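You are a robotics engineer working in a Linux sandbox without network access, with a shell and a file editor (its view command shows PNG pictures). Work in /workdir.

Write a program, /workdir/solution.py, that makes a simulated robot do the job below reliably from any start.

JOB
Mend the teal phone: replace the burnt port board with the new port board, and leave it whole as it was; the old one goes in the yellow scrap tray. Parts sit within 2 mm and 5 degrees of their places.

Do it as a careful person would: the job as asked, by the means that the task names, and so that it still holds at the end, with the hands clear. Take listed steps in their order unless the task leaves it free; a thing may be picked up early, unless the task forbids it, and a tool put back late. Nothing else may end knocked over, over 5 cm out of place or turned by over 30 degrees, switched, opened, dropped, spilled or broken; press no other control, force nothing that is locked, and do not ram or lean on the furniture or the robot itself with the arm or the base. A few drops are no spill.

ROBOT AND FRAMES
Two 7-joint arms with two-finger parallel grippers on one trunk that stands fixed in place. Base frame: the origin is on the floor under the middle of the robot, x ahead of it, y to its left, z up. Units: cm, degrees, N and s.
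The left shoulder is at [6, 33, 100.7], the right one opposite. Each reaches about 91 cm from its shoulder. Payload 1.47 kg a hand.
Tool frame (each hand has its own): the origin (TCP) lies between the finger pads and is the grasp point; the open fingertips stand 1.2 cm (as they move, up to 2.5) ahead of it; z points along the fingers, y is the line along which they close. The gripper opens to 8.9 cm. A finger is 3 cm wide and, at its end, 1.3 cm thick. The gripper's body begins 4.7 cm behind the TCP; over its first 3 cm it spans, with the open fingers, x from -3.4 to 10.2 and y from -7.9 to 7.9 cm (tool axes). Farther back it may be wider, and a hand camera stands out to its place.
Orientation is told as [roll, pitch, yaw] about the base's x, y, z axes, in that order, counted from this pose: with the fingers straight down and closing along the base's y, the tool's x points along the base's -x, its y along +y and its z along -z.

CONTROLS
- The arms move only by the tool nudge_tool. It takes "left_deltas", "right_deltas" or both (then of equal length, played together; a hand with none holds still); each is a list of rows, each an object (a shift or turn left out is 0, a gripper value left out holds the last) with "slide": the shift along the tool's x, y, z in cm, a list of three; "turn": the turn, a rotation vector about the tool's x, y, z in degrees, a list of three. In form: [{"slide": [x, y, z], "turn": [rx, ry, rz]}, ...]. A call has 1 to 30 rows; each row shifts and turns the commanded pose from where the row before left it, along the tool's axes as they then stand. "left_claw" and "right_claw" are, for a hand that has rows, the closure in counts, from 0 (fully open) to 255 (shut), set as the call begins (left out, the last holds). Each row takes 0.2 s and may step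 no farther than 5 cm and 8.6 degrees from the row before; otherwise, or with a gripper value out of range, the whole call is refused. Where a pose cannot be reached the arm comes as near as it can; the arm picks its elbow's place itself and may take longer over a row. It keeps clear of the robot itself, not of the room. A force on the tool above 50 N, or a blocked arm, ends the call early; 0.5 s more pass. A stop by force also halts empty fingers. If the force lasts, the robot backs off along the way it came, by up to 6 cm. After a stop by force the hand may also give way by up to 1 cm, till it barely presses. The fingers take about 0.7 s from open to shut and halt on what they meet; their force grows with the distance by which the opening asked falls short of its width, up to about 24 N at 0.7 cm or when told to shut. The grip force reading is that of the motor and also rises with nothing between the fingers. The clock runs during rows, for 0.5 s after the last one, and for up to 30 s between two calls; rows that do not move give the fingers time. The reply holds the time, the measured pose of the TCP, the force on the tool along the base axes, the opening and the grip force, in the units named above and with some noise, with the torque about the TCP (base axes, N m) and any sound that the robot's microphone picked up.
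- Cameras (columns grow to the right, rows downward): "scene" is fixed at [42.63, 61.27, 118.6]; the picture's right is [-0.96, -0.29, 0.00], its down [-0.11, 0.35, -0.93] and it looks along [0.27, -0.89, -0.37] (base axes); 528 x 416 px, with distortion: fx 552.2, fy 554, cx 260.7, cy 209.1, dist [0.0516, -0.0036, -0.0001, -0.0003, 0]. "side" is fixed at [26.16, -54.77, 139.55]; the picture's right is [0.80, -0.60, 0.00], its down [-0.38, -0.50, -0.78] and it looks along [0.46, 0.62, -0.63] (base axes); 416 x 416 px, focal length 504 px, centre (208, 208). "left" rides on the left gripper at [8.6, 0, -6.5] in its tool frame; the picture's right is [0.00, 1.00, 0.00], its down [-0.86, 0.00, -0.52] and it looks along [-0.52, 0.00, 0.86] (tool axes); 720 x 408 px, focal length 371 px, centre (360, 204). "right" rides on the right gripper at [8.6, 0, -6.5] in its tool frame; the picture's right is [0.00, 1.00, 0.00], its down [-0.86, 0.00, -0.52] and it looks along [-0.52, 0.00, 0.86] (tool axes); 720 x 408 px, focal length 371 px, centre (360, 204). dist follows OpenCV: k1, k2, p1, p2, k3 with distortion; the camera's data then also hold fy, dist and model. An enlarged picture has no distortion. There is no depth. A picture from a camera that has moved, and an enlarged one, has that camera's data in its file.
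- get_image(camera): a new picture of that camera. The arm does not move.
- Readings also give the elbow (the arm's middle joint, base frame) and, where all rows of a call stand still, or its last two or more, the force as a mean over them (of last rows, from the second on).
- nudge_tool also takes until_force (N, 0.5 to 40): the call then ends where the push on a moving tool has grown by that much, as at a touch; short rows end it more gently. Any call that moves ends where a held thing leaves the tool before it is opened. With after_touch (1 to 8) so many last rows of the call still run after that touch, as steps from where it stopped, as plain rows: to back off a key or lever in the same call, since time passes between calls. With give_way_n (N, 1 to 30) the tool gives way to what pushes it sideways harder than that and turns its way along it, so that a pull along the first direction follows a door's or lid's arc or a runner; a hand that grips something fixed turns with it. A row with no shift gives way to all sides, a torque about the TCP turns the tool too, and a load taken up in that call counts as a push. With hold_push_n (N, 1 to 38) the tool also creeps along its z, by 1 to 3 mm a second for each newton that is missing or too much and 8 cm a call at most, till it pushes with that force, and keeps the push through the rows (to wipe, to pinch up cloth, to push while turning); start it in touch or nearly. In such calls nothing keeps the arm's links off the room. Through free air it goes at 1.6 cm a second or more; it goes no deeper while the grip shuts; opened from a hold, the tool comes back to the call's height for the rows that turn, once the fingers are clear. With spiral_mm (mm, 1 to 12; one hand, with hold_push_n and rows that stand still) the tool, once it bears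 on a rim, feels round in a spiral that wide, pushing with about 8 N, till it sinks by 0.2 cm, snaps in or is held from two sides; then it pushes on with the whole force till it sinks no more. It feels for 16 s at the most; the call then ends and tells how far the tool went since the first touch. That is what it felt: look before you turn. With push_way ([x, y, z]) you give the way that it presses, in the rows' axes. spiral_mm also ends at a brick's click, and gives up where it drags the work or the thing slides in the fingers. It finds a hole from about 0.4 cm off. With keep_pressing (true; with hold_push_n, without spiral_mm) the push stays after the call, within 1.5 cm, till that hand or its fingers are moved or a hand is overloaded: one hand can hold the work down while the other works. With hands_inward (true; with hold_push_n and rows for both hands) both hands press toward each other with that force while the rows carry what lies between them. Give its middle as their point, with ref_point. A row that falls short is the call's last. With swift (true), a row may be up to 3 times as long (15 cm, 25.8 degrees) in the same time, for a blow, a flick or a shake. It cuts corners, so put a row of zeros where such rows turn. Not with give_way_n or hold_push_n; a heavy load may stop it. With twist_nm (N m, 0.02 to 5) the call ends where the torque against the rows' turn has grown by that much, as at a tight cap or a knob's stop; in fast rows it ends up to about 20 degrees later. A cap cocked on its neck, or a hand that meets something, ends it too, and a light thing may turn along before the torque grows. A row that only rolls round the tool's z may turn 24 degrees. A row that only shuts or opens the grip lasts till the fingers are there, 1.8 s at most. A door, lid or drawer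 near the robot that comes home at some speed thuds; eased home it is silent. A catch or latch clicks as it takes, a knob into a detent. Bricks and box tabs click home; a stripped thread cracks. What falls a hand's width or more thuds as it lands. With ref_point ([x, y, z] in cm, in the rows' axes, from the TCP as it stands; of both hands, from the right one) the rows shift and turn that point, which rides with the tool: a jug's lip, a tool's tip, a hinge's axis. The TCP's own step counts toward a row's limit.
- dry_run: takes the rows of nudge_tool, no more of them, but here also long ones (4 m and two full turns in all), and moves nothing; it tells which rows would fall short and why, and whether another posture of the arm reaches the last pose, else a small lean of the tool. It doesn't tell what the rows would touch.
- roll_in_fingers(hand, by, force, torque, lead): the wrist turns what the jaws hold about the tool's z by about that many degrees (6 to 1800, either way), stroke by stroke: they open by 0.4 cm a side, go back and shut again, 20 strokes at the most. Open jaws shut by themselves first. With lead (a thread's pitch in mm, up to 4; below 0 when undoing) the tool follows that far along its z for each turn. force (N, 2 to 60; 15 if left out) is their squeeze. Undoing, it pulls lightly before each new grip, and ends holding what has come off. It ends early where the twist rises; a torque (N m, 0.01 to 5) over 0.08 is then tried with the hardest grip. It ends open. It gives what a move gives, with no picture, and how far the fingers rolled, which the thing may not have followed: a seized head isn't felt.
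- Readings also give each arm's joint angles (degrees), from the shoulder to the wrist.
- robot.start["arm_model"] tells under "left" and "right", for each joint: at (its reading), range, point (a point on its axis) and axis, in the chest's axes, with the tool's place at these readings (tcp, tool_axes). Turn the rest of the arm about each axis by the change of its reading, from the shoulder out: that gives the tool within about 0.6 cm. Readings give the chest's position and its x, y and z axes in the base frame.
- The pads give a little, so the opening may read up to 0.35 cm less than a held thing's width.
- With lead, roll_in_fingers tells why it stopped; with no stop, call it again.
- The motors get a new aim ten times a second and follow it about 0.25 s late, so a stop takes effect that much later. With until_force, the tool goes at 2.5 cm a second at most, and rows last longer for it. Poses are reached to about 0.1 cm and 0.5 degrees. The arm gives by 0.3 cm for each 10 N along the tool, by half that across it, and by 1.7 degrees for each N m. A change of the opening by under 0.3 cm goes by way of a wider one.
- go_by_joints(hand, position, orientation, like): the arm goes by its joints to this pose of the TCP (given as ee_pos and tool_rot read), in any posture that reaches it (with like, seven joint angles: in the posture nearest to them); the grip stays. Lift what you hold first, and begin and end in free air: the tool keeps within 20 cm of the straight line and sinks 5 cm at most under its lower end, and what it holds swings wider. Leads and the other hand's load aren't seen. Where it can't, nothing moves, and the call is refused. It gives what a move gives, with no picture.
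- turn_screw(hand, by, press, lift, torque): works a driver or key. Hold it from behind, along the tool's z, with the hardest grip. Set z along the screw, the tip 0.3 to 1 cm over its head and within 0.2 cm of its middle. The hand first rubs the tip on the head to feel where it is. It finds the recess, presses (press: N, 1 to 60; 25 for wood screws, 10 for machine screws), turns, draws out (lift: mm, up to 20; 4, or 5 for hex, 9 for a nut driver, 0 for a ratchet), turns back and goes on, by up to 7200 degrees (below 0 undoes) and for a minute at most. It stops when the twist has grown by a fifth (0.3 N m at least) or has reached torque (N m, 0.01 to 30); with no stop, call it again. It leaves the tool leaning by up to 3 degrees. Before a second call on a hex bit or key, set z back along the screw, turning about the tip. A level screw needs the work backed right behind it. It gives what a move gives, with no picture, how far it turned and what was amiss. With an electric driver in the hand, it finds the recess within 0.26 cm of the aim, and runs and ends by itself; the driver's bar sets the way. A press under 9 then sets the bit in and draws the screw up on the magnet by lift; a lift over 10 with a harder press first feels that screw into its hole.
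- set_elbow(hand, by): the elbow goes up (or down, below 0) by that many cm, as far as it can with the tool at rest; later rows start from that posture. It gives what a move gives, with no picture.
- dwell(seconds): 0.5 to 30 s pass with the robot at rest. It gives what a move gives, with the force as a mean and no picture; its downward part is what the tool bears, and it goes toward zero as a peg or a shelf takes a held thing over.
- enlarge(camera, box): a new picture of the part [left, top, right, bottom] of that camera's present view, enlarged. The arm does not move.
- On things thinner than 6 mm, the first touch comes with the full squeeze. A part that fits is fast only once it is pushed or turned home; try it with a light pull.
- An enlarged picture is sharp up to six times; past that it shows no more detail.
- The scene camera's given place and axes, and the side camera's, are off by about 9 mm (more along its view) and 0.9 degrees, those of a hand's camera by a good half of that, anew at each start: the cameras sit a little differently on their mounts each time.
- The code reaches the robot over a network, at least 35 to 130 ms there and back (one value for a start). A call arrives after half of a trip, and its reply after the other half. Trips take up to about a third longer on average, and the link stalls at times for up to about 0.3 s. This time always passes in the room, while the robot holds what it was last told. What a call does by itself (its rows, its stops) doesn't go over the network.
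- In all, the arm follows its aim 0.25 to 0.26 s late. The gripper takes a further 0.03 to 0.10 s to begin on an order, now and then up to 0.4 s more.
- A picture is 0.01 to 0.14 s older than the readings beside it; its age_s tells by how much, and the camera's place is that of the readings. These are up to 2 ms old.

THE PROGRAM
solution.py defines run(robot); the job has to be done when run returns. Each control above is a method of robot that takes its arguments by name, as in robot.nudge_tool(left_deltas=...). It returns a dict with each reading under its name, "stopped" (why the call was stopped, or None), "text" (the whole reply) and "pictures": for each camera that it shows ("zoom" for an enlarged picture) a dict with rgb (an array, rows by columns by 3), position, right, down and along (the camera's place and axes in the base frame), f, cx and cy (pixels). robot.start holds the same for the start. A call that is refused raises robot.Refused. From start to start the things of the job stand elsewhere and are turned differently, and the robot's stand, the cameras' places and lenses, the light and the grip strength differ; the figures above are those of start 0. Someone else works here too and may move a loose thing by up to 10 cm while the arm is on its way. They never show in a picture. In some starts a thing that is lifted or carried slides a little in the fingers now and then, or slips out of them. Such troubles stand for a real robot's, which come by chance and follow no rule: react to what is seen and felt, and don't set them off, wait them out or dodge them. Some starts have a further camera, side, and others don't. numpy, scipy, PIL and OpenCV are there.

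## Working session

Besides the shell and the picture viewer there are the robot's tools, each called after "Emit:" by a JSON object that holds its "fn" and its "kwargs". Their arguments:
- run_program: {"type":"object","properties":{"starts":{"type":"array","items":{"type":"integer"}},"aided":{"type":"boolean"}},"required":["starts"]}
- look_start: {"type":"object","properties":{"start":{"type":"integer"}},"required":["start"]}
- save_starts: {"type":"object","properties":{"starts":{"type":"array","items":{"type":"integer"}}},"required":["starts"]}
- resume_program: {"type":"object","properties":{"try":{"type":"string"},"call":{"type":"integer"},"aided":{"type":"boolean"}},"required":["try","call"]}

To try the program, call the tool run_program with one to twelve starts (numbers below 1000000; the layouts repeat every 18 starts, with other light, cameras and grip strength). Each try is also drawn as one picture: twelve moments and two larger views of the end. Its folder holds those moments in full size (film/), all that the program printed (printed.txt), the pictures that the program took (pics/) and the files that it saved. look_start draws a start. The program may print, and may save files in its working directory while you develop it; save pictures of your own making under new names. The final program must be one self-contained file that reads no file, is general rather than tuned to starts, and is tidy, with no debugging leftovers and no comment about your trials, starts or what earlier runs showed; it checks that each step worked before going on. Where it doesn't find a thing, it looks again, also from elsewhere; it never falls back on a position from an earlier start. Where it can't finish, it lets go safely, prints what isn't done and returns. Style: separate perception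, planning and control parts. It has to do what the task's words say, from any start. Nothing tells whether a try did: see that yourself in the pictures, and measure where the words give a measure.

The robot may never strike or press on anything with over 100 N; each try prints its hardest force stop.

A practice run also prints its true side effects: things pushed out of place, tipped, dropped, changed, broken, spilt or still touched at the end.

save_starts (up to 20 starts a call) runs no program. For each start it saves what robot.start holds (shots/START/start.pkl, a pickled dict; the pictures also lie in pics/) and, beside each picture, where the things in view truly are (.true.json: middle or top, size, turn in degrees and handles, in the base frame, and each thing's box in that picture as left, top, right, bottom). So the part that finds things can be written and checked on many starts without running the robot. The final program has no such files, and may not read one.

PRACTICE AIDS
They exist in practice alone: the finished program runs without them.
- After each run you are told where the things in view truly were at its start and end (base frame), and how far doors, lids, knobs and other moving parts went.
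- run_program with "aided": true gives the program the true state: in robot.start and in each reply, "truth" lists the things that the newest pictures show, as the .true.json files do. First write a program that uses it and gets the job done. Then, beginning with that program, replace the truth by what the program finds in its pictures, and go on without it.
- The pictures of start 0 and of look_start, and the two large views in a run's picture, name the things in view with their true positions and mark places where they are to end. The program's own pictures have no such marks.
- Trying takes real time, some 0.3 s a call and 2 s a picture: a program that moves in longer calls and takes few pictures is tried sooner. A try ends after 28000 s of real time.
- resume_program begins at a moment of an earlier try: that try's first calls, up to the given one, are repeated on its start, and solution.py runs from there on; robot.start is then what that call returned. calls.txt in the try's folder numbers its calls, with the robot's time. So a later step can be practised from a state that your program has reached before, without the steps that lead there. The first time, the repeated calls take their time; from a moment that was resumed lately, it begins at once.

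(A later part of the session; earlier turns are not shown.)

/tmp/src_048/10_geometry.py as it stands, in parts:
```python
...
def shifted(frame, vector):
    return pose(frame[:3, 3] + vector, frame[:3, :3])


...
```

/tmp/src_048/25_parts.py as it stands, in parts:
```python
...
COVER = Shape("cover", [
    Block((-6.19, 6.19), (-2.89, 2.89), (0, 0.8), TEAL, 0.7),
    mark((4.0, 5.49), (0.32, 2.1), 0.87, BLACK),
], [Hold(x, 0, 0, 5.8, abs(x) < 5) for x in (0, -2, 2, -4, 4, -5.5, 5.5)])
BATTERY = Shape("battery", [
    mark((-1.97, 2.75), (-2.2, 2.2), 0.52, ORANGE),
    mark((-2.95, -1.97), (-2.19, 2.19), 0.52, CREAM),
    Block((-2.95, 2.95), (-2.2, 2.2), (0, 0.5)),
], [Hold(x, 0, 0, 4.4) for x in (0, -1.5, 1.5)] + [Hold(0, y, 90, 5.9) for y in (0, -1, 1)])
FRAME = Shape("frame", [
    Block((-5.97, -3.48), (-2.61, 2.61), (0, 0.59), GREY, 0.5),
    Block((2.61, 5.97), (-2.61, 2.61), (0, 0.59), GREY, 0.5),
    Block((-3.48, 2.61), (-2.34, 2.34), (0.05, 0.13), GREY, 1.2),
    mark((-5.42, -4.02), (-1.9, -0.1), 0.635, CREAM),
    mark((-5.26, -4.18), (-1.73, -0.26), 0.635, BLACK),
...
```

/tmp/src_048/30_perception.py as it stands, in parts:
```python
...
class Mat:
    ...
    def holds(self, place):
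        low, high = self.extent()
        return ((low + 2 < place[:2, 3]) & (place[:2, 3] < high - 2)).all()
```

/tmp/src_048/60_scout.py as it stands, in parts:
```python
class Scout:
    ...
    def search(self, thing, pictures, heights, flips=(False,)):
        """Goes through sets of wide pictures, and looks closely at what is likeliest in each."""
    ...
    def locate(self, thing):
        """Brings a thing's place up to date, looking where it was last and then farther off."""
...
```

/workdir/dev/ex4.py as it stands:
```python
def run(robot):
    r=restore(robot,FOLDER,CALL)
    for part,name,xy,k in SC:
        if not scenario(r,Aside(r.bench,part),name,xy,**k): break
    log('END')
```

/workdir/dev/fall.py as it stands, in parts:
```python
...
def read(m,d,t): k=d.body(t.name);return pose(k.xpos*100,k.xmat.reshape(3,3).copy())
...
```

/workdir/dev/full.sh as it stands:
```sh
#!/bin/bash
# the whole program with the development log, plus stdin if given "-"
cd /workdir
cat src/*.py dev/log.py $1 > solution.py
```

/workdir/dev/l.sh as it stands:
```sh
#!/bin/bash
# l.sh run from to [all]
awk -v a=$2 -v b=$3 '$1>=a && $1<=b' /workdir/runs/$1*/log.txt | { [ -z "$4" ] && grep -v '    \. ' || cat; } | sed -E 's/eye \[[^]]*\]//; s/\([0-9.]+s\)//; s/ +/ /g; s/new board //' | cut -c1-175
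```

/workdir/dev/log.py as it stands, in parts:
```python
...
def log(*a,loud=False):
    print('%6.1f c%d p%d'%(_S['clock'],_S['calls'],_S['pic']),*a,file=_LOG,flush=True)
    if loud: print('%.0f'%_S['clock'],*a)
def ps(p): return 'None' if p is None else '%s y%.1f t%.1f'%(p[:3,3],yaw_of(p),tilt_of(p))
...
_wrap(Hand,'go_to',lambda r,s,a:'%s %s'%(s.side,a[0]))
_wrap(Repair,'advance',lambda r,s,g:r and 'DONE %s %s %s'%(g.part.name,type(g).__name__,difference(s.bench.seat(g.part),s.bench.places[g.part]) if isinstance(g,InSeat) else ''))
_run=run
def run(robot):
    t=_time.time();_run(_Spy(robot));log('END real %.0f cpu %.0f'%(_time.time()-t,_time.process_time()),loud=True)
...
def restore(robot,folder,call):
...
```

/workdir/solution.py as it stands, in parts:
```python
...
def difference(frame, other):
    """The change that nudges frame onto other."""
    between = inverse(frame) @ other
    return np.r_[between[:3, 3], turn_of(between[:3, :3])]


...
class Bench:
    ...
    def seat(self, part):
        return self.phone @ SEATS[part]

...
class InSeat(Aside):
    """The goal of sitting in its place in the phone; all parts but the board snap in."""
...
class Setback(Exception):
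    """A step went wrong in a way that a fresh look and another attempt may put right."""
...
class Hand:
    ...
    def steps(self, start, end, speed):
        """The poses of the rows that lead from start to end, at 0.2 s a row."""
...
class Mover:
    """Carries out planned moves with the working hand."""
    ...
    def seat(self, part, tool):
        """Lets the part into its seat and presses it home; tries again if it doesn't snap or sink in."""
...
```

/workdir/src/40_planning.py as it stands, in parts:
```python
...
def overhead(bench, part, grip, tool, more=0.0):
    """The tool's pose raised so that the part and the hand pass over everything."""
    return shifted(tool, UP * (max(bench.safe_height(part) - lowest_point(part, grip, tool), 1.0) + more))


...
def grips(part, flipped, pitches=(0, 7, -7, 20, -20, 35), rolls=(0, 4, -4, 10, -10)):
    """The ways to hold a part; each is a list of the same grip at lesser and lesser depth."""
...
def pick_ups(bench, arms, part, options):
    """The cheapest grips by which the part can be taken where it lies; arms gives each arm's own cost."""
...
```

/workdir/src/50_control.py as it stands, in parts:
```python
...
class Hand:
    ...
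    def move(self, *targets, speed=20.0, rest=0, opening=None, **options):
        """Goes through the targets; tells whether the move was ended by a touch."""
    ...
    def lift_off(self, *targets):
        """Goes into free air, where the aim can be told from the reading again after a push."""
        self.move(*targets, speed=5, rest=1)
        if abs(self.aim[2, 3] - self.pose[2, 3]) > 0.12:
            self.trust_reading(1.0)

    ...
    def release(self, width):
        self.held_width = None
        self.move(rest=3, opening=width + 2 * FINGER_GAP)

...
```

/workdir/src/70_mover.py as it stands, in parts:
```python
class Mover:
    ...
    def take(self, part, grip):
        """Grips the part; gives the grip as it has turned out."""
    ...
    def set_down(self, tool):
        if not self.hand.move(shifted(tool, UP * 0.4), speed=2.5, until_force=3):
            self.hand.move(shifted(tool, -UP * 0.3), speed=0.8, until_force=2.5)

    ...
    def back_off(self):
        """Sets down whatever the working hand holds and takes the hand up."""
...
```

Emit:
{"fn": "resume_program", "kwargs": {"try": "049_start108", "call": 119}}

```text
start 108: the program ran to its end; ended at 429 s after 157 calls; force stops 0; side effects: none; picture: runs/051_start108/film.png
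truly, at the start (base frame, cm): new port board middle [69.6, -25.6, 75.6], turned 27.0 degrees; teal back cover middle [63.0, -4.0, 76.8], turned -90.0 degrees; scrap top [72.3, 1.7, 74.6], turned -1.0 degrees; board rest middle [69.6, -25.6, 74.8], turned -63.0 degrees; orange phone middle [59.0, -46.0, 74.6], turned -86.0 degrees
truly, at the end (base frame, cm): new port board middle [63.0, 1.0, 76.6], turned -90.0 degrees; grey speaker frame middle [59.2, 15.0, 74.5], turned -90.0 degrees; orange phone battery middle [60.0, -20.1, 74.5], turned -90.0 degrees; teal back cover middle [72.1, -12.1, 74.6], turned -90.0 degrees; burnt port board middle [70.7, 1.7, 74.8], turned -91.0 degrees; scrap top [72.3, 1.7, 74.6], turned -1.0 degrees; yellow scrap tray middle [72.3, 1.7, 75.1], turned -1.0 degrees; board rest middle [69.6, -25.6, 74.8], turned -63.0 degrees; phone leaflet middle [94.3, -4.2, 87.3], turned -88.0 degrees
flipped: [ 57.76 -29.96  74.68] y-173.9 t180.0
ok 429.1
```

```bash
cd /workdir; dev/l.sh 051 225 440 | cut -c1-150
```

```text
 225.5 c153 p12 fit q0.86 [-0. 0.01 0.04] 
 252.8 c169 p14 scan 3 0.54 [ 57.69 -29.85 74.65] y0.0 t180.0 | 0.25 [ 58.38 -41.82 74.65] y90.0 t180.0 | 0.11 [ 62.76 -13.72 75.85] y0.0 t180.0 
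 262.2 c175 p17 identify q0.86 [ 57.76 -29.96 74.68] y-173.9 t180.0 
 271.0 c181 p20 identify burnt board q0.85 [70.72 1.75 74.63] y-91.2 t0.0 
 271.0 c181 p20 plan_move InSeat NoneType right w1.6 cost 2 tool [ 57.76 -29.96 76.82] yaw -84 lean [ 0. -0.] -> [ 58. -27.98 74.65] y-135.0 t180.0 
 277.5 c185 p22 plan_move InSeat NoneType right w1.6 cost 2 tool [ 57.76 -29.96 76.82] yaw -264 lean [ 0. -0.] -> [ 62. -27.98 74.65] y-90.0 t180.0 
 281.6 c187 p23 fit q0.81 [-0.02 0.01 0.01] 
 309.6 c206 p26 identify q0.87 [ 62.07 -28.05 74.66] y90.1 t180.0 
 309.6 c206 p26 plan_move InSeat NoneType right w1.6 cost 71 tool [ 59.54 -28.06 76.75] yaw -180 lean [ 0. -62.] -> [ 63. -28.19 76.3 ] y0.0 t75.0 
 315.0 c210 p28 plan_move InSeat NoneType right w1.6 cost 2 tool [ 62.07 -28.05 76.8 ] yaw -180 lean [-0. -0.] -> [ 56. -27.98 74.65] y90.0 t180.0 
 318.8 c212 p29 fit q0.81 [ 0.01 -0.01 -0.03] 
 344.3 c230 p32 identify q0.84 [ 56. -27.98 74.66] y90.1 t180.0 
 344.3 c230 p32 plan_move InSeat NoneType right w1.6 cost 2 tool [ 56. -27.98 76.8 ] yaw -180 lean [ 0. -0.] -> [ 56. -27.98 74.65] y90.0 t180.0 
 350.4 c234 p34 plan_move InSeat NoneType right w1.6 cost 71 tool [ 53.48 -27.98 76.75] yaw -180 lean [ 0. -62.] -> [ 63. -28.19 76.3 ] y0.0 t75.0 
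 355.6 c236 p35 fit q0.81 [-0.01 -0.04 0.01] 
 384.7 c251 p38 identify q0.82 [ 62.97 -29.47 74.22] y-0.5 t0.0 
 384.7 c251 p38 plan_move InSeat InSeat right w1.6 cost 2 tool [ 62.97 -29.47 76.8 ] yaw -91 lean [0. 0.] -> [63. 0.99 76.37] y-90.0 t0.0 
 394.8 c253 p39 fit q0.85 [-0. -0.01 -0.02] 
 418.4 c268 p39 feel_round [63.03 0.97 78.87] F [-0.9, 0.1, 2.7] 
 418.4 c268 p39 seat clicked False miss [-0.04 -0.02 -0.02] 
 429.1 c276 p42 identify q0.82 [62.95 0.99 76.41] y-90.0 t0.0 
 429.1 c276 p42 advance DONE InSeat [0. 0. 0. 0. 0. 0.] 
 429.1 c276 p42 END
```

View /workdir/runs/051_start108/film.png

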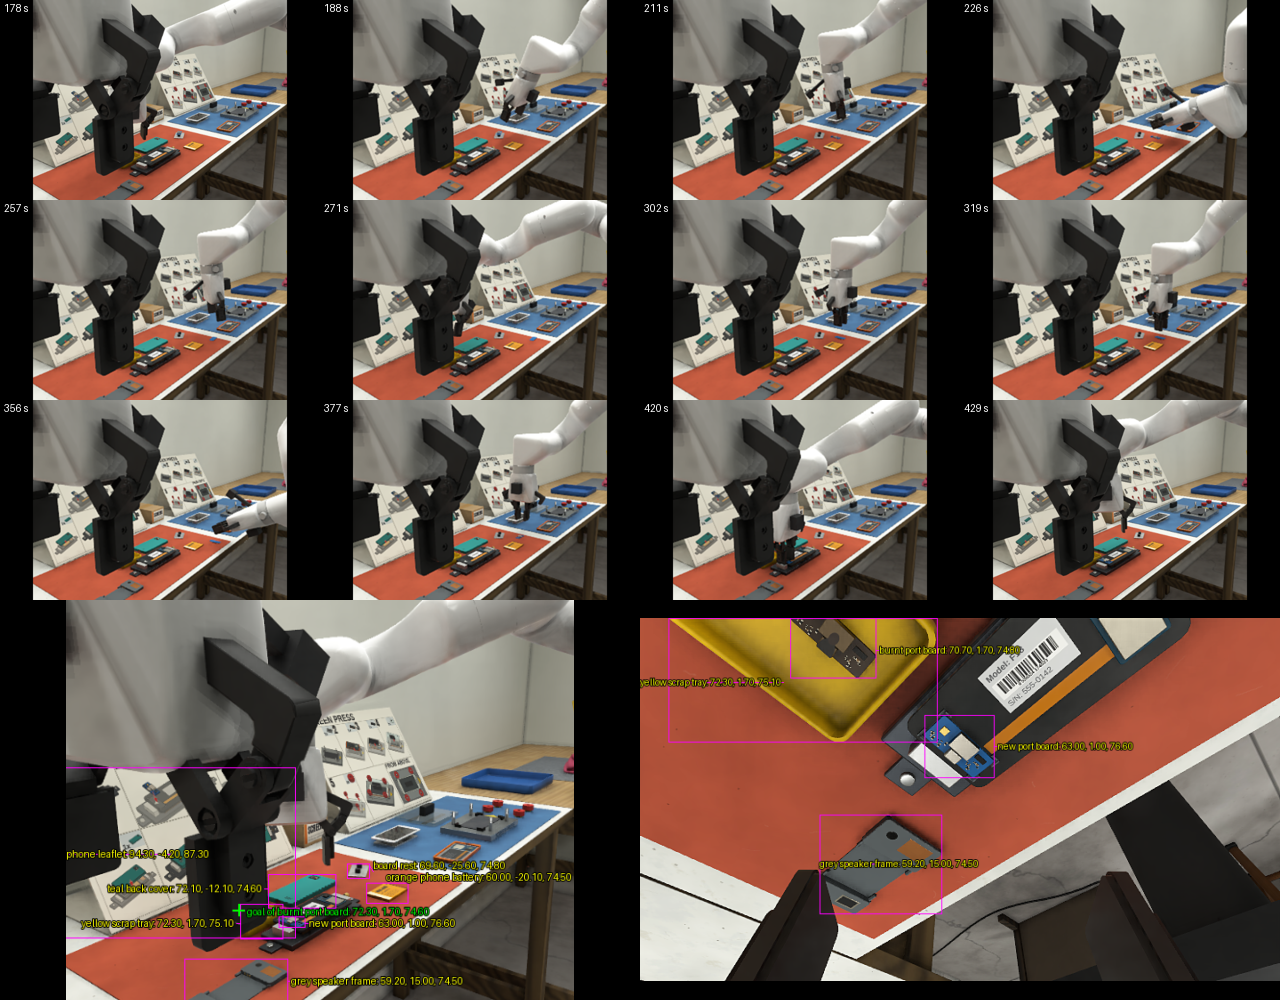

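```bash
cd /workdir && cat > /tmp/sc.py <<'E'
FOLDER,CALL='041_start33',81
SC=[(COVER,'cover steep',(61.3,11),dict()),(FRAME,'frame steep',(54.7,11),dict()),(BATTERY,'bat steep',(61.4,12),dict()),
    (COVER,'cover end',(58.5,21),dict(spin=-60)),(FRAME,'frame across',(61,8),dict(spin=-90)),(BATTERY,'bat end',(59,19),dict(spin=-45)),(COVER,'cover hem',(61.9,11),dict())]
E
cat /tmp/sc.py dev/ex4.py > /tmp/x.py; dev/full.sh /tmp/x.py
```

```text
(no output)
```

Emit:
{"fn": "resume_program", "kwargs": {"try": "041_start33", "call": 81}}

```text
start 33: the program ran to its end; ended at 398 s after 166 calls; force stops 0; side effects: none; picture: runs/052_start33/film.png
truly, at the start (base frame, cm): new port board middle [55.6, -3.9, 75.6], turned -27.0 degrees; teal back cover middle [58.0, 11.0, 76.8], turned -90.0 degrees; scrap top [70.5, -8.0, 74.6], turned -90.0 degrees; board rest middle [55.6, -3.9, 74.8], turned -117.0 degrees; yellow scrap tray middle [70.5, -8.0, 75.1], turned -90.0 degrees; orange phone middle [54.0, -31.0, 74.6], turned -86.0 degrees; new phone screen middle [69.0, -32.0, 75.6], turned 90.0 degrees; screen rest middle [69.0, -32.0, 74.8], turned -90.0 degrees
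truly, at the end (base frame, cm): new port board middle [55.6, -3.9, 75.6], turned -27.0 degrees; grey speaker frame middle [52.3, 7.0, 74.5], turned -90.0 degrees; orange phone battery middle [63.4, 11.9, 74.5], turned -90.0 degrees; teal back cover middle [69.2, 11.0, 74.6], turned -90.0 degrees; burnt port board middle [58.0, 16.0, 76.6], turned -90.0 degrees; scrap top [70.5, -8.0, 74.6], turned -90.0 degrees; yellow scrap tray middle [70.5, -8.0, 75.1], turned -90.0 degrees; board rest middle [55.6, -3.9, 74.8], turned -117.0 degrees; phone leaflet middle [89.3, 10.3, 87.3], turned -91.0 degrees; screen carton middle [90.0, -20.0, 77.0], turned -88.0 degrees; orange phone middle [54.0, -31.0, 74.6], turned -86.0 degrees; screen press middle [57.5, -51.0, 76.5], turned -90.0 degrees; new phone screen middle [69.0, -32.0, 75.6], turned 90.0 degrees; screen rest middle [69.0, -32.0, 74.8], turned -90.0 degrees
cover steep ok 52s pic 1
frame steep ok 86s pic 13
bat steep ok 44s pic 38
cover end FAILED at 398 the part slipped out of the fingers
```

```bash
cd /workdir; dev/l.sh 052 140 400 | cut -c1-165; dev/l.sh 052 380 400 all | tail -8
```

```text
 141.7 c83 p1 fit cover q0.79 [0.11 0.03 0.03] 
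 160.8 c97 p3 scan cover 1 0.75 [61.3 11. 74.21] y-90.0 t0.0 
 169.8 c103 p6 identify cover q0.94 [61.09 10.69 75.78] y-89.2 t26.7 
 169.8 c103 p6 plan_move cover Aside Aside left w5.8 cost 21 tool [62.08 10.52 78.09] yaw 273 lean [-5. 22.] -> [51. 21.01 74.34] y-89.9 t0.0 
 175.9 c107 p8 plan_move cover Aside Aside left w5.8 cost 21 tool [62.08 10.52 78.09] yaw 273 lean [-5. 22.] -> [69. 11.01 74.34] y-89.9 t0.0 
 182.2 c109 p9 fit cover q0.85 [-0.05 0.02 0.02] 
 208.0 c126 p12 identify cover q0.92 [69.12 10.96 74.2 ] y-90.0 t0.0 
 208.0 c126 p12 advance DONE cover Aside 
 208.0 c126 p12 SCENARIO frame steep ((54.7, 11),) {}
 210.5 c128 p13 fit frame q0.89 [ 0.01 0.02 -0.04] 
 230.0 c141 p15 scan frame 2 0.34 [53.25 10.28 74.21] y-90.0 t0.0 | 0.14 [43.1 0.85 74.21] y0.0 t0.0 
 238.9 c147 p18 identify frame q0.89 [53.35 10.67 75.42] y-88.9 t28.0 
 238.9 c147 p18 plan_move frame Aside shove left [58.2 4.46 79.33] y-43.9 t180.0 -> [54.4 8.13 79.33] y-43.9 t180.0 
 245.3 c151 p20 plan_move frame Aside shove left [58.2 4.46 79.33] y-43.9 t180.0 -> [54.4 8.13 79.33] y-43.9 t180.0 
 249.7 c153 p21 fit frame q0.51 [-0.54 -0.1 0.42] 
 264.0 c161 p23 scan frame 1 0.41 [52.65 10.51 74.21] y-90.0 t0.0 
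 273.0 c167 p26 identify frame q0.83 [52.47 10.84 74.67] y-90.2 t9.8 
 273.0 c167 p26 plan_move frame Aside shove left [52.44 18.76 76.76] y89.8 t180.0 -> [52.43 14.76 76.76] y89.8 t180.0 
 279.3 c171 p28 plan_move frame Aside shove left [52.44 18.76 76.76] y89.8 t180.0 -> [52.43 14.76 76.76] y89.8 t180.0 
 285.0 c173 p29 fit frame q0.67 [-0.02 0.03 0.16] 
 301.7 c181 p31 scan frame 3 0.33 [53.18 7.34 74.21] y-90.0 t0.0 | 0.18 [41.59 -2.81 75.41] y0.0 t0.0 | 0.14 [58.26 19.66 74.21] y90.0 t0.0 
 310.6 c187 p34 identify frame q0.86 [52.3 7.01 74.19] y-90.3 t0.0 
 310.6 c187 p34 advance DONE frame Aside 
 310.6 c187 p34 SCENARIO bat steep ((61.4, 12),) {}
 319.2 c193 p37 identify battery q0.96 [66.88 23.98 74.2 ] y-89.9 t0.0 
 320.9 c195 p38 fit battery q0.88 [-0.02 -0.02 -0.08] 
 339.5 c208 p40 scan battery 1 0.47 [61.81 11.18 74.21] y0.0 t0.0 
 348.6 c214 p43 identify battery q0.92 [62.27 11.78 75.4 ] y-89.9 t33.8 
 348.6 c214 p43 plan_move battery Aside Aside left w5.9 cost 31 tool [63.85 11.8 77.43] yaw 180 lean [-1. 14.] -> [58. 27.01 74.21] y-89.9 t0.0 
 354.9 c218 p45 plan_move battery Aside shove left [58.49 11.78 78.9 ] y-0.0 t180.0 -> [60.12 11.78 78.9 ] y-0.0 t180.0 
 358.1 c220 p46 fit battery q0.88 [ 0.01 -0. 0.1 ] 
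 369.2 c228 p48 scan battery 2 0.59 [63.36 11.78 74.21] y-90.0 t0.0 | 0.12 [69.1 -3.79 76.36] y180.0 t0.0 
 378.3 c234 p51 identify battery q0.96 [63.35 11.85 74.2 ] y-90.1 t0.0 
 378.3 c234 p51 advance DONE battery Aside 
 378.3 c234 p51 SCENARIO cover end ((58.5, 21),) {'spin': -60}
 387.0 c240 p54 identify cover q0.88 [69.11 10.96 74.21] y-89.9 t0.0 
 389.6 c242 p55 fit cover q0.86 [-0.02 0.02 0.02] 
 398.2 c247 p55 END
 389.6 c241 p54 . l 5 [69.18, 6.92, 80.18] [0.1, -0.3, -89.7] F [-0.3, 0.0, 0.5] w 6.79 0.1 
 389.6 c242 p55 fit cover q0.86 [-0.02 0.02 0.02] 
 392.3 c243 p55 . l 10 [69.03, 6.92, 77.37] [0.1, -0.3, -89.7] F [0.1, 0.0, -0.4] w 6.79 0.1 
 393.1 c244 p55 . l 1 [69.16, 7.0, 77.39] [0.1, -0.3, -89.7] F [0.3, 1.1, 0.5] w 6.79 0.1 
 394.5 c245 p55 . l 4 [69.17, 6.94, 76.45] [0.1, -0.3, -89.7] F [0.1, 0.1, 0.5] w 6.79 0.1 
 396.1 c246 p55 . l 3 [69.18, 6.96, 76.45] [0.1, -0.3, -89.7] F [0.6, -0.1, 0.9] w 5.83 20.6 
 398.2 c247 p55 . l 6 [69.18, 6.99, 79.73] [0.1, -0.3, -89.7] F [0.0, -0.2, -0.5] w 4.99 0.0 stopped in row 6 (left hand): the held thing left the tool; 
 398.2 c247 p55 END
```

```bash
cd /workdir && cat > dev/ex6.py <<'E'
def run(robot):
    r=restore(robot,FOLDER,CALL);b=r.bench;h=r.hands.working
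    for part in PARTS:
        out=[]
        for k in range(len(part.holds)):
            try:
                r.scout.locate(part)
                G=list(grips(part,False,[0],[0]))[2*k:2*k+2]
                ways=pick_ups(b,{h.arm:0},part,G)
                if not ways: out.append('%s:none'%(part.holds[k][:3],));continue
                g=r.mover.take(part,ways[0][2]);t=h.aim
                h.move(overhead(b,part,g,t),speed=3);h.move(shifted(h.aim,(-3,0,0)),shifted(h.aim,(0,0,0)),speed=14,rest=1)
                r.mover.set_down(t);h.release(h.held_width);h.lift_off(overhead(b,part,g,h.aim,2));out.append('%s:ok'%(part.holds[k][:3],))
            except Setback as e: out.append('%s:%s'%(part.holds[k][:3],str(e)[:20]));r.mover.back_off()
        print(part.name,*out)
    log('END')
E
echo "FOLDER,CALL,PARTS='049_start105',137,(COVER,BATTERY,FRAME)" > /tmp/sc.py; cat /tmp/sc.py dev/ex6.py > /tmp/x.py; dev/full.sh /tmp/x.py; grep -E 'plan_move.*Aside|go_to' runs/049_start105/log.txt | cut -c1-170
```

```text
   4.1 c1 p0 go_to right (34, 42, 103, 90) (0.0s)
   6.4 c2 p0 go_to left (52, 20, 100, 90) (0.0s)
  41.5 c24 p11 plan_move cover Aside Aside left w5.8 cost 2 tool [57.99 11.01 78.52] yaw 270 lean [0. 0.] -> [66.99 10.01 74.15] y-90.1 t0.0 (1.3s)
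  71.5 c42 p14 plan_move battery Aside Aside left w4.4 cost 2 tool [57.99 11.42 78.89] yaw 270 lean [0. 0.] -> [57.99 27.01 74.15] y-90.1 t0.0 (1.9s)
  80.0 c46 p16 plan_move battery Aside Aside left w4.4 cost 2 tool [57.99 11.42 78.89] yaw 270 lean [0. 0.] -> [66.99 22.01 74.15] y-90.1 t0.0 (1.3s)
 109.9 c66 p19 plan_move frame Aside Aside left w5.2 cost 2 tool [57.98  6.71 78.62] yaw 270 lean [0. 0.] -> [57.99 30.01 74.15] y-90.1 t0.0 (1.1s)
 117.7 c70 p21 plan_move frame Aside Aside left w5.2 cost 2 tool [57.98  6.71 78.62] yaw 270 lean [0. 0.] -> [57.99 30.01 74.15] y-90.1 t0.0 (1.0s)
 166.7 c96 p27 go_to left (34, 42, 103, 90) (0.0s)
 169.1 c97 p27 go_to right (52, 20, 100, 90) (0.0s)
 286.1 c172 p47 go_to right (34, 42, 103, 90) (0.0s)
 288.5 c173 p47 go_to left (52, 20, 100, 90) (0.0s)
 425.4 c257 p68 go_to left (52, 20, 100, 90) (0.0s)
```

```bash
cd /workdir && grep -E 'DONE frame Aside' runs/049_start105/log.txt | cut -c1-60; c=$(grep -E 'DONE frame Aside' runs/049_start105/log.txt | head -1 | sed -E 's/.* c([0-9]+) .*/\1/'); echo "FOLDER,CALL,PARTS='049_start105',$c,(COVER,BATTERY,FRAME)" > /tmp/sc.py; cat /tmp/sc.py dev/ex6.py > /tmp/x.py; dev/full.sh /tmp/x.py; echo $c
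```

```text
 146.9 c88 p24 advance DONE frame Aside  (0.4s)
88
```

Emit:
{"fn": "resume_program", "kwargs": {"try": "049_start105", "call": 88}}

```text
start 105: the program ran to its end; ended at 620 s after 325 calls; force stops 0; side effects: none; picture: runs/053_start105/film.png
truly, at the start (base frame, cm): new port board middle [55.6, -3.9, 75.6], turned -27.0 degrees; teal back cover middle [58.0, 11.0, 76.8], turned -90.0 degrees; scrap top [70.5, -8.0, 74.6], turned -90.0 degrees; board rest middle [55.6, -3.9, 74.8], turned -117.0 degrees; orange phone middle [54.0, -31.0, 74.6], turned -86.0 degrees
truly, at the end (base frame, cm): new port board middle [55.6, -3.9, 75.6], turned -27.0 degrees; grey speaker frame middle [58.0, 30.0, 74.5], turned -90.0 degrees; orange phone battery middle [66.9, 22.3, 74.5], turned -92.0 degrees; teal back cover middle [66.9, 10.0, 74.6], turned -90.0 degrees; burnt port board middle [58.0, 16.0, 76.6], turned -90.0 degrees; scrap top [70.5, -8.0, 74.6], turned -90.0 degrees; orange phone middle [54.0, -31.0, 74.6], turned -86.0 degrees; screen press middle [57.5, -51.0, 76.5], turned -90.0 degrees; phone leaflet middle [89.3, 10.3, 87.3], turned -91.0 degrees; power bank carton middle [87.5, 62.0, 79.5], turned -94.0 degrees; board rest middle [55.6, -3.9, 74.8], turned -117.0 degrees
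cover (0, 0, 0):ok (-2, 0, 0):ok (2, 0, 0):ok (-4, 0, 0):ok (4, 0, 0):ok (-5.5, 0, 0):ok (5.5, 0, 0):ok
battery (0, 0, 0):ok (-1.5, 0, 0):ok (1.5, 0, 0):ok (0, 0, 90):ok (0, -1, 90):ok (0, 1, 90):ok
frame (4.3, 0, 0):ok (-4.7, 0, 0):ok (5.6, 0, 0):ok (-5.6, 0, 0):ok
```

```bash
cd /workdir && cat > dev/slide.py <<'E'
import sys,glob,re,numpy as np
N=0
for f in sorted(sum((glob.glob('/workdir/runs/%s*/log.txt'%a) for a in sys.argv[1:]),[])):
    last=None;seen={};out=[]
    for l in open(f):
        if 'SETBACK' in l: last=None
        m=re.search(r'plan_move (.*?) (Aside|InTray|InSeat) .* w\d.* -> \[(.*?)\] y(\S+)',l)
        if m: last=(m[1],np.array(m[3].split(),float),float(m[4]),m[2])
        if 'go_to' in l: last=None
        m=re.search(r'^ *(\S+) .*identify (.*?) q\S+ \[(.*?)\] y(\S+) t(\S+)',l)
        if m:
            p=np.array(m[3].split(),float);y=float(m[4])
            if last and last[0]==m[2]:
                N+=1;d=p-last[1];dy=(y-last[2]+180)%360-180
                if np.abs(d).max()>.2 or abs(dy)>2: out.append('%s %s %s d%s y%.1f t%s'%(m[1],m[2],last[3],d.round(2),dy,m[5]))
                last=None
        if 'no longer' in l: out.append(l.split('SETBACK')[-1].strip())
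    if out: print(f.split('/')[-2],*out[:5],sep=' | ')
print(N)
E
python dev/slide.py 035 036 041 048 049
```

```text
036_start1 | 188.7 burnt board InTray d[-0.05  0.21  0.01] y0.1 t0.0
041_start24 | 367.1 frame Aside d[1.84 0.65 0.55] y-0.3 t11.3 | 391.4 frame Aside d[ 1.98 -0.01  0.55] y-0.1 t11.2 | 415.7 frame Aside d[ 2.   -0.03  0.52] y-0.1 t11.2 | 439.8 frame Aside d[ 1.97 -0.02  0.55] y-0.1 t11.2 | 463.9 frame Aside d[1.96 0.02 0.53] y-0.2 t11.1
041_start30 | 73.7 cover Aside d[-0.09 -0.28  0.  ] y-0.1 t0.0
049_start102 | 1703.6 battery InSeat d[0.05 0.2  0.07] y0.4 t0.0
049_start103 | 283.0 new board InSeat d[-0.22 -0.08  0.04] y0.0 t0.0
049_start108 | 146.5 frame Aside d[ 0.23 -0.02  0.  ] y0.0 t0.0
348
```

```bash
cd /workdir && cat > dev/stress.py <<'E'
# ---- development only: lets go of every part once on each of its ways
_carry,_transfer,_done=Mover.carry,Mover.transfer,set()
def _tf(s,part,move):
    s.key=(part.name,type(move.goal).__name__)
    return _transfer(s,part,move)
def _cy(s,part,grip,end):
    R=_S.setdefault('rng',np.random.default_rng(int(abs(s.bench.phone[:3,3].sum())*1e6)))
    if s.key in _done or s.key[1]=='NoneType' or (part.radius>3 and s.key[1]=='Aside' and (part.name,'InSeat') in _done) or R.random()>P_DROP.get(part.name,.6):
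        _done.add(s.key);return _carry(s,part,grip,end)
    _done.add(s.key);h=s.hand
    first,last=(overhead(s.bench,part,grip,t) for t in (h.aim,end))
    h.move(first,speed=3)
    path=h.steps(first,last,7);k=int(R.integers(0,len(path)))
    h.move(path[k],speed=14)
    w=h.held_width;h.held_width=None;h.move(*path[k:k+3],speed=14,opening=w+1.5)
    log('DROP',*s.key,ps(path[k]@grip.in_hand))
    raise Setback('x')
Mover.transfer,Mover.carry=_tf,_cy
P_DROP={'new board':1,'burnt board':1}
import builtins
def print(*a,**k):
    if 'file' in k or not any(w in str(a) for w in ('Starting over','SETBACK')): builtins.print(*a,**k)
E
python - <<'E'
p='/workdir/dev/log.py';s=open(p).read()
s=s.replace("difference(s.bench.seat(g.part),s.bench.places[g.part]) if isinstance(g,InSeat) else ''","_S.get('d') if isinstance(g,InSeat) else ''")
s=s.replace("_run=run\n","_met=InSeat.is_met\ndef _is_met(g):\n    _S['d']=difference(g.bench.seat(g.part),g.bench.places[g.part]);return _met(g)\nInSeat.is_met=_is_met\n_run=run\n")
open(p,'w').write(s)
E
dev/full.sh dev/stress.py; python -c "import ast;ast.parse(open('solution.py').read())"
```

```text
(no output)
```

Emit:
{"fn": "run_program", "kwargs": {"starts": [200,201,202,203,204,205,206,207,208]}}

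```text
start 200: the program ran to its end; ended at 1002 s after 609 calls; force stops 2, the hardest at 50 N; side effects: none; picture: runs/054_start200/film.png
truly, at the start (base frame, cm): new port board middle [52.7, -10.6, 75.6], turned 7.0 degrees; teal back cover middle [53.0, 6.0, 76.8], turned -90.0 degrees; scrap top [65.5, -13.0, 74.6], turned -90.0 degrees; orange phone middle [49.0, -36.0, 74.6], turned -86.0 degrees; board rest middle [52.7, -10.6, 74.8], turned -83.0 degrees; new phone screen middle [64.0, -37.0, 75.6], turned 90.0 degrees; yellow scrap tray middle [65.5, -13.0, 75.1], turned -90.0 degrees; screen rest middle [64.0, -37.0, 74.8], turned -90.0 degrees; screen press middle [52.5, -56.0, 76.5], turned -90.0 degrees; phone leaflet middle [84.9, 6.0, 87.3], turned -90.0 degrees; screen carton middle [85.0, -25.0, 77.0], turned -88.0 degrees
truly, at the end (base frame, cm): new port board middle [52.7, -10.6, 75.6], turned 7.0 degrees; grey speaker frame middle [59.7, 19.6, 74.5], turned -102.0 degrees; orange phone battery middle [53.0, 21.9, 74.5], turned -90.0 degrees; teal back cover middle [61.0, 5.8, 74.6], turned -85.0 degrees; burnt port board middle [54.2, 8.6, 76.6], turned -90.0 degrees; scrap top [65.5, -13.0, 74.6], turned -90.0 degrees; orange phone middle [49.0, -36.0, 74.6], turned -86.0 degrees; phone leaflet middle [78.6, 2.9, 87.4], turned -69.0 degrees; screen press middle [52.5, -56.0, 76.5], turned -90.0 degrees; board rest middle [52.7, -10.6, 74.8], turned -83.0 degrees; new phone screen middle [63.9, -37.0, 75.6], turned 90.0 degrees; screen rest middle [64.0, -37.0, 74.8], turned -90.0 degrees; yellow scrap tray middle [65.5, -13.0, 75.1], turned -90.0 degrees
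The repair is not finished: no way was found to bring the burnt board into the scrap tray.
1002 END real 930 cpu 148

start 201: the program ran to its end; ended at 1222 s after 737 calls; force stops 0; side effects: none; picture: runs/054_start201/film.png
truly, at the start (base frame, cm): new port board middle [63.6, -13.1, 75.6], turned -7.0 degrees; teal back cover middle [68.0, 6.0, 76.8], turned -90.0 degrees; scrap top [73.5, -8.8, 74.6], turned -148.0 degrees; board rest middle [63.6, -13.1, 74.8], turned -97.0 degrees; orange phone middle [64.0, -36.0, 74.6], turned -86.0 degrees; yellow scrap tray middle [73.5, -8.8, 75.1], turned -148.0 degrees
truly, at the end (base frame, cm): new port board middle [68.0, 11.0, 76.6], turned -90.0 degrees; teal back cover middle [68.0, 6.0, 76.8], turned -90.0 degrees; burnt port board middle [73.5, -8.7, 74.8], turned -57.0 degrees; scrap top [73.5, -8.7, 74.6], turned -148.0 degrees; orange phone middle [64.0, -36.0, 74.6], turned -86.0 degrees; board rest middle [63.6, -13.1, 74.8], turned -97.0 degrees; yellow scrap tray middle [73.5, -8.7, 75.1], turned -148.0 degrees
The phone is whole again with its new port board, and the burnt one is in the scrap tray.
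1222 END real 1089 cpu 158

start 202: the program ran to its end; ended at 569 s after 376 calls; force stops 0; side effects: none; picture: runs/054_start202/film.png
truly, at the start (base frame, cm): new port board middle [66.8, 0.6, 75.6], turned -7.0 degrees; teal back cover middle [68.0, 16.0, 76.8], turned -90.0 degrees; scrap top [77.8, 17.9, 74.6], turned 98.0 degrees; board rest middle [66.8, 0.6, 74.8], turned -97.0 degrees; orange phone middle [64.0, -26.0, 74.6], turned -86.0 degrees
truly, at the end (base frame, cm): new port board middle [68.0, 21.0, 76.6], turned -90.0 degrees; teal back cover middle [68.0, 16.0, 76.8], turned -90.0 degrees; burnt port board middle [77.1, 17.8, 74.8], turned -82.0 degrees; scrap top [77.7, 17.9, 74.6], turned 98.0 degrees; board rest middle [66.8, 0.6, 74.8], turned -97.0 degrees; yellow scrap tray middle [77.7, 17.9, 75.1], turned 98.0 degrees; screen press middle [67.5, -46.0, 76.5], turned -90.0 degrees; orange phone middle [64.0, -26.0, 74.6], turned -86.0 degrees
The phone is whole again with its new port board, and the burnt one is in the scrap tray.
569 END real 468 cpu 23

start 203: the program ran to its end; ended at 406 s after 248 calls; force stops 0; side effects: none; picture: runs/054_start203/film.png
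truly, at the start (base frame, cm): new port board middle [62.2, -13.7, 75.6], turned 25.0 degrees; teal back cover middle [68.0, 6.0, 76.8], turned -90.0 degrees; scrap top [72.7, -10.1, 74.6], turned 97.0 degrees; board rest middle [62.2, -13.7, 74.8], turned -65.0 degrees
truly, at the end (base frame, cm): new port board middle [62.2, -13.7, 75.6], turned 25.0 degrees; grey speaker frame middle [76.1, 28.0, 74.5], turned -90.0 degrees; orange phone battery middle [59.1, -3.9, 74.5], turned 1.0 degrees; teal back cover middle [68.0, 24.9, 74.6], turned -90.0 degrees; burnt port board middle [68.3, 9.6, 76.7], turned -93.0 degrees; scrap top [72.7, -10.1, 74.6], turned 97.0 degrees; board rest middle [62.2, -13.7, 74.8], turned -65.0 degrees; orange phone middle [64.0, -36.0, 74.6], turned -86.0 degrees; yellow scrap tray middle [72.7, -10.1, 75.1], turned 97.0 degrees; new phone screen middle [79.0, -37.0, 75.6], turned 90.0 degrees; screen rest middle [79.0, -37.0, 74.8], turned -90.0 degrees
The repair is not finished: no way was found to bring the burnt board into the scrap tray.
406 END real 355 cpu 39

start 204: the program ran to its end; ended at 823 s after 520 calls; force stops 0; side effects: none; picture: runs/054_start204/film.png
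truly, at the start (base frame, cm): new port board middle [61.0, -20.4, 75.6], turned 23.0 degrees; teal back cover middle [68.0, 1.0, 76.8], turned -90.0 degrees; scrap top [74.6, -12.2, 74.6], turned -158.0 degrees; board rest middle [61.0, -20.4, 74.8], turned -67.0 degrees
truly, at the end (base frame, cm): new port board middle [68.0, 6.0, 76.6], turned -90.0 degrees; teal back cover middle [68.0, 1.0, 76.8], turned -90.0 degrees; burnt port board middle [74.1, -12.1, 74.8], turned -60.0 degrees; scrap top [74.6, -12.2, 74.6], turned -158.0 degrees; board rest middle [61.0, -20.4, 74.8], turned -67.0 degrees; yellow scrap tray middle [74.6, -12.2, 75.1], turned -158.0 degrees; orange phone middle [64.0, -41.0, 74.6], turned -86.0 degrees; new phone screen middle [79.0, -42.0, 75.6], turned 90.0 degrees; screen rest middle [79.0, -42.0, 74.8], turned -90.0 degrees
The phone is whole again with its new port board, and the burnt one is in the scrap tray.
824 END real 691 cpu 49

start 205: the program ran to its end; ended at 1275 s after 774 calls; force stops 0; side effects: none; picture: runs/054_start205/film.png
truly, at the start (base frame, cm): new port board middle [65.5, -31.4, 75.6], turned -12.0 degrees; teal back cover middle [58.0, -4.0, 76.8], turned -90.0 degrees; scrap top [65.2, -18.1, 74.6], turned 34.0 degrees; orange phone middle [54.0, -46.0, 74.6], turned -86.0 degrees; yellow scrap tray middle [65.2, -18.1, 75.1], turned 34.0 degrees; board rest middle [65.5, -31.4, 74.8], turned -102.0 degrees
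truly, at the end (base frame, cm): new port board middle [58.0, 1.0, 76.6], turned -90.0 degrees; grey speaker frame middle [58.0, -4.0, 76.7], turned -90.0 degrees; orange phone battery middle [58.0, -3.6, 76.8], turned -90.0 degrees; teal back cover middle [58.0, -4.0, 76.8], turned -90.0 degrees; burnt port board middle [65.1, -18.1, 74.8], turned -57.0 degrees; scrap top [65.2, -18.1, 74.6], turned 34.0 degrees; yellow scrap tray middle [65.2, -18.1, 75.1], turned 34.0 degrees; board rest middle [65.5, -31.4, 74.8], turned -102.0 degrees; orange phone middle [54.0, -46.0, 74.6], turned -86.0 degrees; new phone screen middle [69.0, -47.0, 75.6], turned 90.0 degrees; screen rest middle [69.0, -47.0, 74.8], turned -90.0 degrees; phone leaflet middle [89.6, -2.9, 87.3], turned -90.0 degrees
The phone is whole again with its new port board, and the burnt one is in the scrap tray.
1274 END real 1161 cpu 164

start 206: the program ran to its end; ended at 1101 s after 667 calls; force stops 0; side effects: none; picture: runs/054_start206/film.png
truly, at the start (base frame, cm): new port board middle [52.8, -11.1, 75.6], turned 21.0 degrees; teal back cover middle [58.0, 1.0, 76.8], turned -90.0 degrees; scrap top [70.5, -18.0, 74.6], turned -90.0 degrees; board rest middle [52.8, -11.1, 74.8], turned -69.0 degrees; orange phone middle [54.0, -41.0, 74.6], turned -86.0 degrees; yellow scrap tray middle [70.5, -18.0, 75.1], turned -90.0 degrees
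truly, at the end (base frame, cm): new port board middle [58.0, 6.0, 76.6], turned -90.0 degrees; grey speaker frame middle [58.0, 1.0, 76.7], turned -90.0 degrees; orange phone battery middle [58.0, 1.4, 76.8], turned -90.0 degrees; teal back cover middle [58.0, 1.0, 76.8], turned -90.0 degrees; burnt port board middle [70.6, -17.9, 74.8], turned -90.0 degrees; scrap top [70.5, -18.0, 74.6], turned -90.0 degrees; board rest middle [52.8, -11.1, 74.8], turned -68.0 degrees; yellow scrap tray middle [70.5, -18.0, 75.1], turned -90.0 degrees; orange phone middle [54.0, -41.0, 74.6], turned -86.0 degrees; new phone screen middle [69.0, -42.0, 75.6], turned 90.0 degrees; screen rest middle [69.0, -42.0, 74.8], turned -90.0 degrees
The phone is whole again with its new port board, and the burnt one is in the scrap tray.
1101 END real 950 cpu 95

start 207: the program ran to its end; ended at 1014 s after 541 calls; force stops 0; side effects: none; picture: runs/054_start207/film.png
truly, at the start (base frame, cm): new port board middle [70.3, -5.2, 75.6], turned 23.0 degrees; teal back cover middle [63.0, 1.0, 76.8], turned -90.0 degrees; scrap top [75.5, -18.0, 74.6], turned -90.0 degrees; orange phone middle [59.0, -41.0, 74.6], turned -86.0 degrees
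truly, at the end (base frame, cm): new port board middle [71.7, -14.2, 74.7], turned 29.0 degrees; grey speaker frame middle [60.1, -16.0, 74.5], turned 180.0 degrees; orange phone battery middle [60.1, 17.9, 74.5], turned -91.0 degrees; teal back cover middle [69.0, 21.0, 74.6], turned -90.0 degrees; burnt port board middle [69.2, -13.5, 74.4], turned -174.0 degrees; scrap top [77.6, -21.1, 74.6], turned -81.0 degrees; orange phone middle [59.0, -41.0, 74.6], turned -86.0 degrees; board rest middle [73.6, -13.0, 74.8], turned -59.0 degrees; yellow scrap tray middle [77.6, -21.1, 75.1], turned -81.0 degrees; new phone screen middle [74.0, -42.0, 75.6], turned 90.0 degrees; screen rest middle [74.0, -42.0, 74.8], turned -90.0 degrees
The repair is not finished: the burnt board could not be brought into the scrap tray.
1014 END real 959 cpu 206

start 208: the program ran to its end; ended at 259 s after 157 calls; force stops 0; side effects: none; picture: runs/054_start208/film.png
truly, at the start (base frame, cm): new port board middle [77.1, -13.0, 75.6], turned -21.0 degrees; teal back cover middle [68.0, 6.0, 76.8], turned -90.0 degrees; scrap top [74.4, 18.3, 74.6], turned -52.0 degrees; orange phone middle [64.0, -36.0, 74.6], turned -86.0 degrees; yellow scrap tray middle [74.4, 18.3, 75.1], turned -52.0 degrees
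truly, at the end (base frame, cm): new port board middle [77.1, -13.0, 75.6], turned -21.0 degrees; grey speaker frame middle [64.1, -10.0, 74.5], turned -180.0 degrees; orange phone battery middle [61.0, 5.9, 74.5], turned 180.0 degrees; teal back cover middle [63.1, 24.0, 74.6], turned -90.0 degrees; burnt port board middle [71.0, 15.1, 74.9], turned -138.0 degrees; scrap top [74.4, 18.3, 74.6], turned -52.0 degrees; yellow scrap tray middle [74.4, 18.3, 75.1], turned -52.0 degrees; orange phone middle [64.0, -36.0, 74.6], turned -86.0 degrees
The repair is not finished: no way was found to bring the burnt board into the scrap tray.
259 END real 236 cpu 37
```

```bash
cd /workdir; for r in 200 203 208; do echo == $r; grep -A200 'DROP burnt' runs/054_start$r/log.txt | grep -v '    \. ' | sed -E 's/eye \[[^]]*\]//; s/\([0-9.]+s\)//; s/ +/ /g; s/burnt board //' | cut -c1-150 | head -$([ $r = 200 ] && echo 26 || echo 14); done
```

```text
== 200
 226.0 c142 p44 DROP InTray [54.22 8.57 77.28] y-89.9 t0.0
 226.0 c142 p44 SETBACK in advance x
 235.4 c149 p47 identify scrap tray q0.62 [ 65.51 -12.99 74.16] y90.0 t0.0 
 240.0 c153 p49 scan 14 0.35 [41.51 4.57 76.76] y0.0 t180.0 | 0.32 [41.51 -2.34 76.76] y0.0 t180.0 | 0.30 [50.72 4.8 76.76] y0.0 t180.0 
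 249.2 c159 p52 identify q0.37 [39.77 3.94 74.22] y0.0 t161.1 
 257.8 c165 p55 identify q0.36 [41.2 -4.15 76.78] y0.1 t153.9 
 266.2 c171 p58 identify q0.69 [50.83 5.02 75.55] y-0.1 t170.7 
 274.0 c175 p60 scan 9 0.31 [49.8 4.84 74.61] y0.0 t180.0 | 0.29 [49.8 7.37 74.61] y0.0 t180.0 | 0.23 [40.82 -0.23 75.81] y0.0 t180.0 
 283.6 c181 p63 identify q0.71 [50.85 4.64 76.17] y180.0 t176.5 
 291.9 c187 p66 identify q0.68 [50.79 3.27 76.14] y179.9 t180.0 
 301.4 c193 p69 identify q0.32 [41.24 -0.82 74.28] y0.1 t166.3 
 308.0 c197 p71 scan 6 0.21 [52.33 0.18 76.76] y90.0 t180.0 | 0.17 [54.64 0.18 76.76] y90.0 t180.0 | 0.16 [ 40.82 -16.63 75.38] y0.0 t0.0 
 317.7 c203 p74 identify q0.71 [50.7 4.67 76.04] y0.4 t150.2 
 327.3 c209 p77 identify q0.67 [50.68 4.56 76.1 ] y180.0 t154.7 
 336.5 c215 p80 identify q0.15 [ 40.74 -17.84 75.49] y0.9 t44.3 
 343.7 c219 p82 scan 23 0.39 [49.8 3.96 74.61] y0.0 t180.0 | 0.29 [81.12 4.42 74.61] y15.0 t180.0 | 0.29 [55.33 4.19 74.61] y0.0 t180.0 
 353.8 c225 p85 identify q0.75 [50.81 6.17 75.84] y-0.0 t180.0 
 360.8 c227 p85 go_to right (34, 42, 103, 90) 
 362.6 c228 p85 go_to left (52, 20, 100, 90) 
 365.4 c229 p85 SETBACK in advance stopped in row 10 (left hand): the force on the tool passed its limit at 50 N (the readings are from after the stop
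 369.1 c232 p85 go_to left (52, 20, 100, 90) 
 374.2 c236 p87 scan 8 0.32 [41.51 4.33 76.76] y0.0 t180.0 | 0.29 [41.51 -1.88 76.76] y0.0 t180.0 | 0.23 [41.51 10.78 76.76] y0.0 t180.0 
 383.3 c242 p90 identify q0.25 [41.27 3.97 74.32] y179.5 t169.3 
 391.9 c248 p93 identify q0.35 [41.26 -3.42 76.94] y0.1 t155.0 
 400.3 c254 p96 identify q0.32 [40.55 5.77 76.33] y0.3 t171.1 
 407.3 c258 p98 scan 9 0.27 [49.8 4.84 74.61] y0.0 t180.0 | 0.26 [49.8 7.83 74.61] y0.0 t180.0 | 0.20 [41.97 -1.15 76.76] y0.0 t180.0 
== 203
 224.7 c143 p43 DROP InTray [68.25 9.68 77.29] y-92.4 t0.3
 224.7 c143 p43 SETBACK in advance x
 235.7 c150 p46 identify scrap tray q0.78 [ 72.73 -10.08 74.11] y97.0 t0.0 
 241.8 c154 p48 scan 10 0.24 [69.15 21.09 75.77] y0.0 t180.0 | 0.24 [54.87 -0.56 74.57] y0.0 t180.0 | 0.23 [54.87 5.43 74.57] y0.0 t180.0 
 250.8 c160 p51 identify q0.29 [68.25 20.24 75.17] y-89.8 t168.6 
 260.8 c166 p54 identify q0.38 [59.53 -3.34 74.84] y86.9 t176.7 
 269.7 c172 p57 identify q0.34 [54.73 4.3 74.08] y-0.0 t165.6 
 276.8 c176 p59 scan 3 0.23 [65.69 5.07 75.77] y0.0 t180.0 | 0.12 [68.22 20.5 74.57] y90.0 t180.0 | 0.12 [69.15 3.68 75.77] y90.0 t180.0 
 286.4 c182 p62 identify q0.69 [65.81 5.16 75.9 ] y-0.0 t150.2 
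 292.2 c186 p64 scan 3 0.25 [ 55.1 -48.18 76.72] y0.0 t180.0 | 0.20 [68.68 0.18 76.72] y90.0 t180.0 | 0.11 [87.8 -9.72 75.77] y0.0 t180.0 
 296.8 c187 p64 go_to left (34, 42, 103, 90) 
 298.4 c188 p64 go_to right (52, 20, 100, 90) 
 302.2 c190 p65 identify battery q0.88 [59.15 -3.79 72.91] y1.1 t0.0 
 325.3 c206 p73 calibrate_eye battery n9 q0.97 [59.14 -3.93 74.22] y0.8 t0.0 
== 208
 196.3 c129 p35 DROP InTray [70.73 14.13 77.32] y-92.7 t0.0
 196.3 c129 p35 SETBACK in advance x
 205.0 c136 p38 identify scrap tray q0.78 [74.39 18.33 74.17] y-51.6 t0.0 
 208.9 c140 p40 scan 5 0.31 [65.79 5.2 76.77] y0.0 t180.0 | 0.19 [70.63 4.97 74.62] y0.0 t180.0 | 0.17 [63.26 19.25 74.62] y90.0 t180.0 
 217.9 c146 p43 identify q0.66 [65.89 4.44 75.81] y0.2 t127.1 
 227.5 c152 p46 identify q0.86 [70.18 5.73 75.17] y0.4 t3.6 
 227.5 c152 p46 plan_move InTray NONE 
 244.3 c156 p48 plan_move InTray NONE 
 258.6 c157 p48 go_to left (52, 20, 100, 90) 
 258.6 c157 p48 END real 236 cpu 37
```

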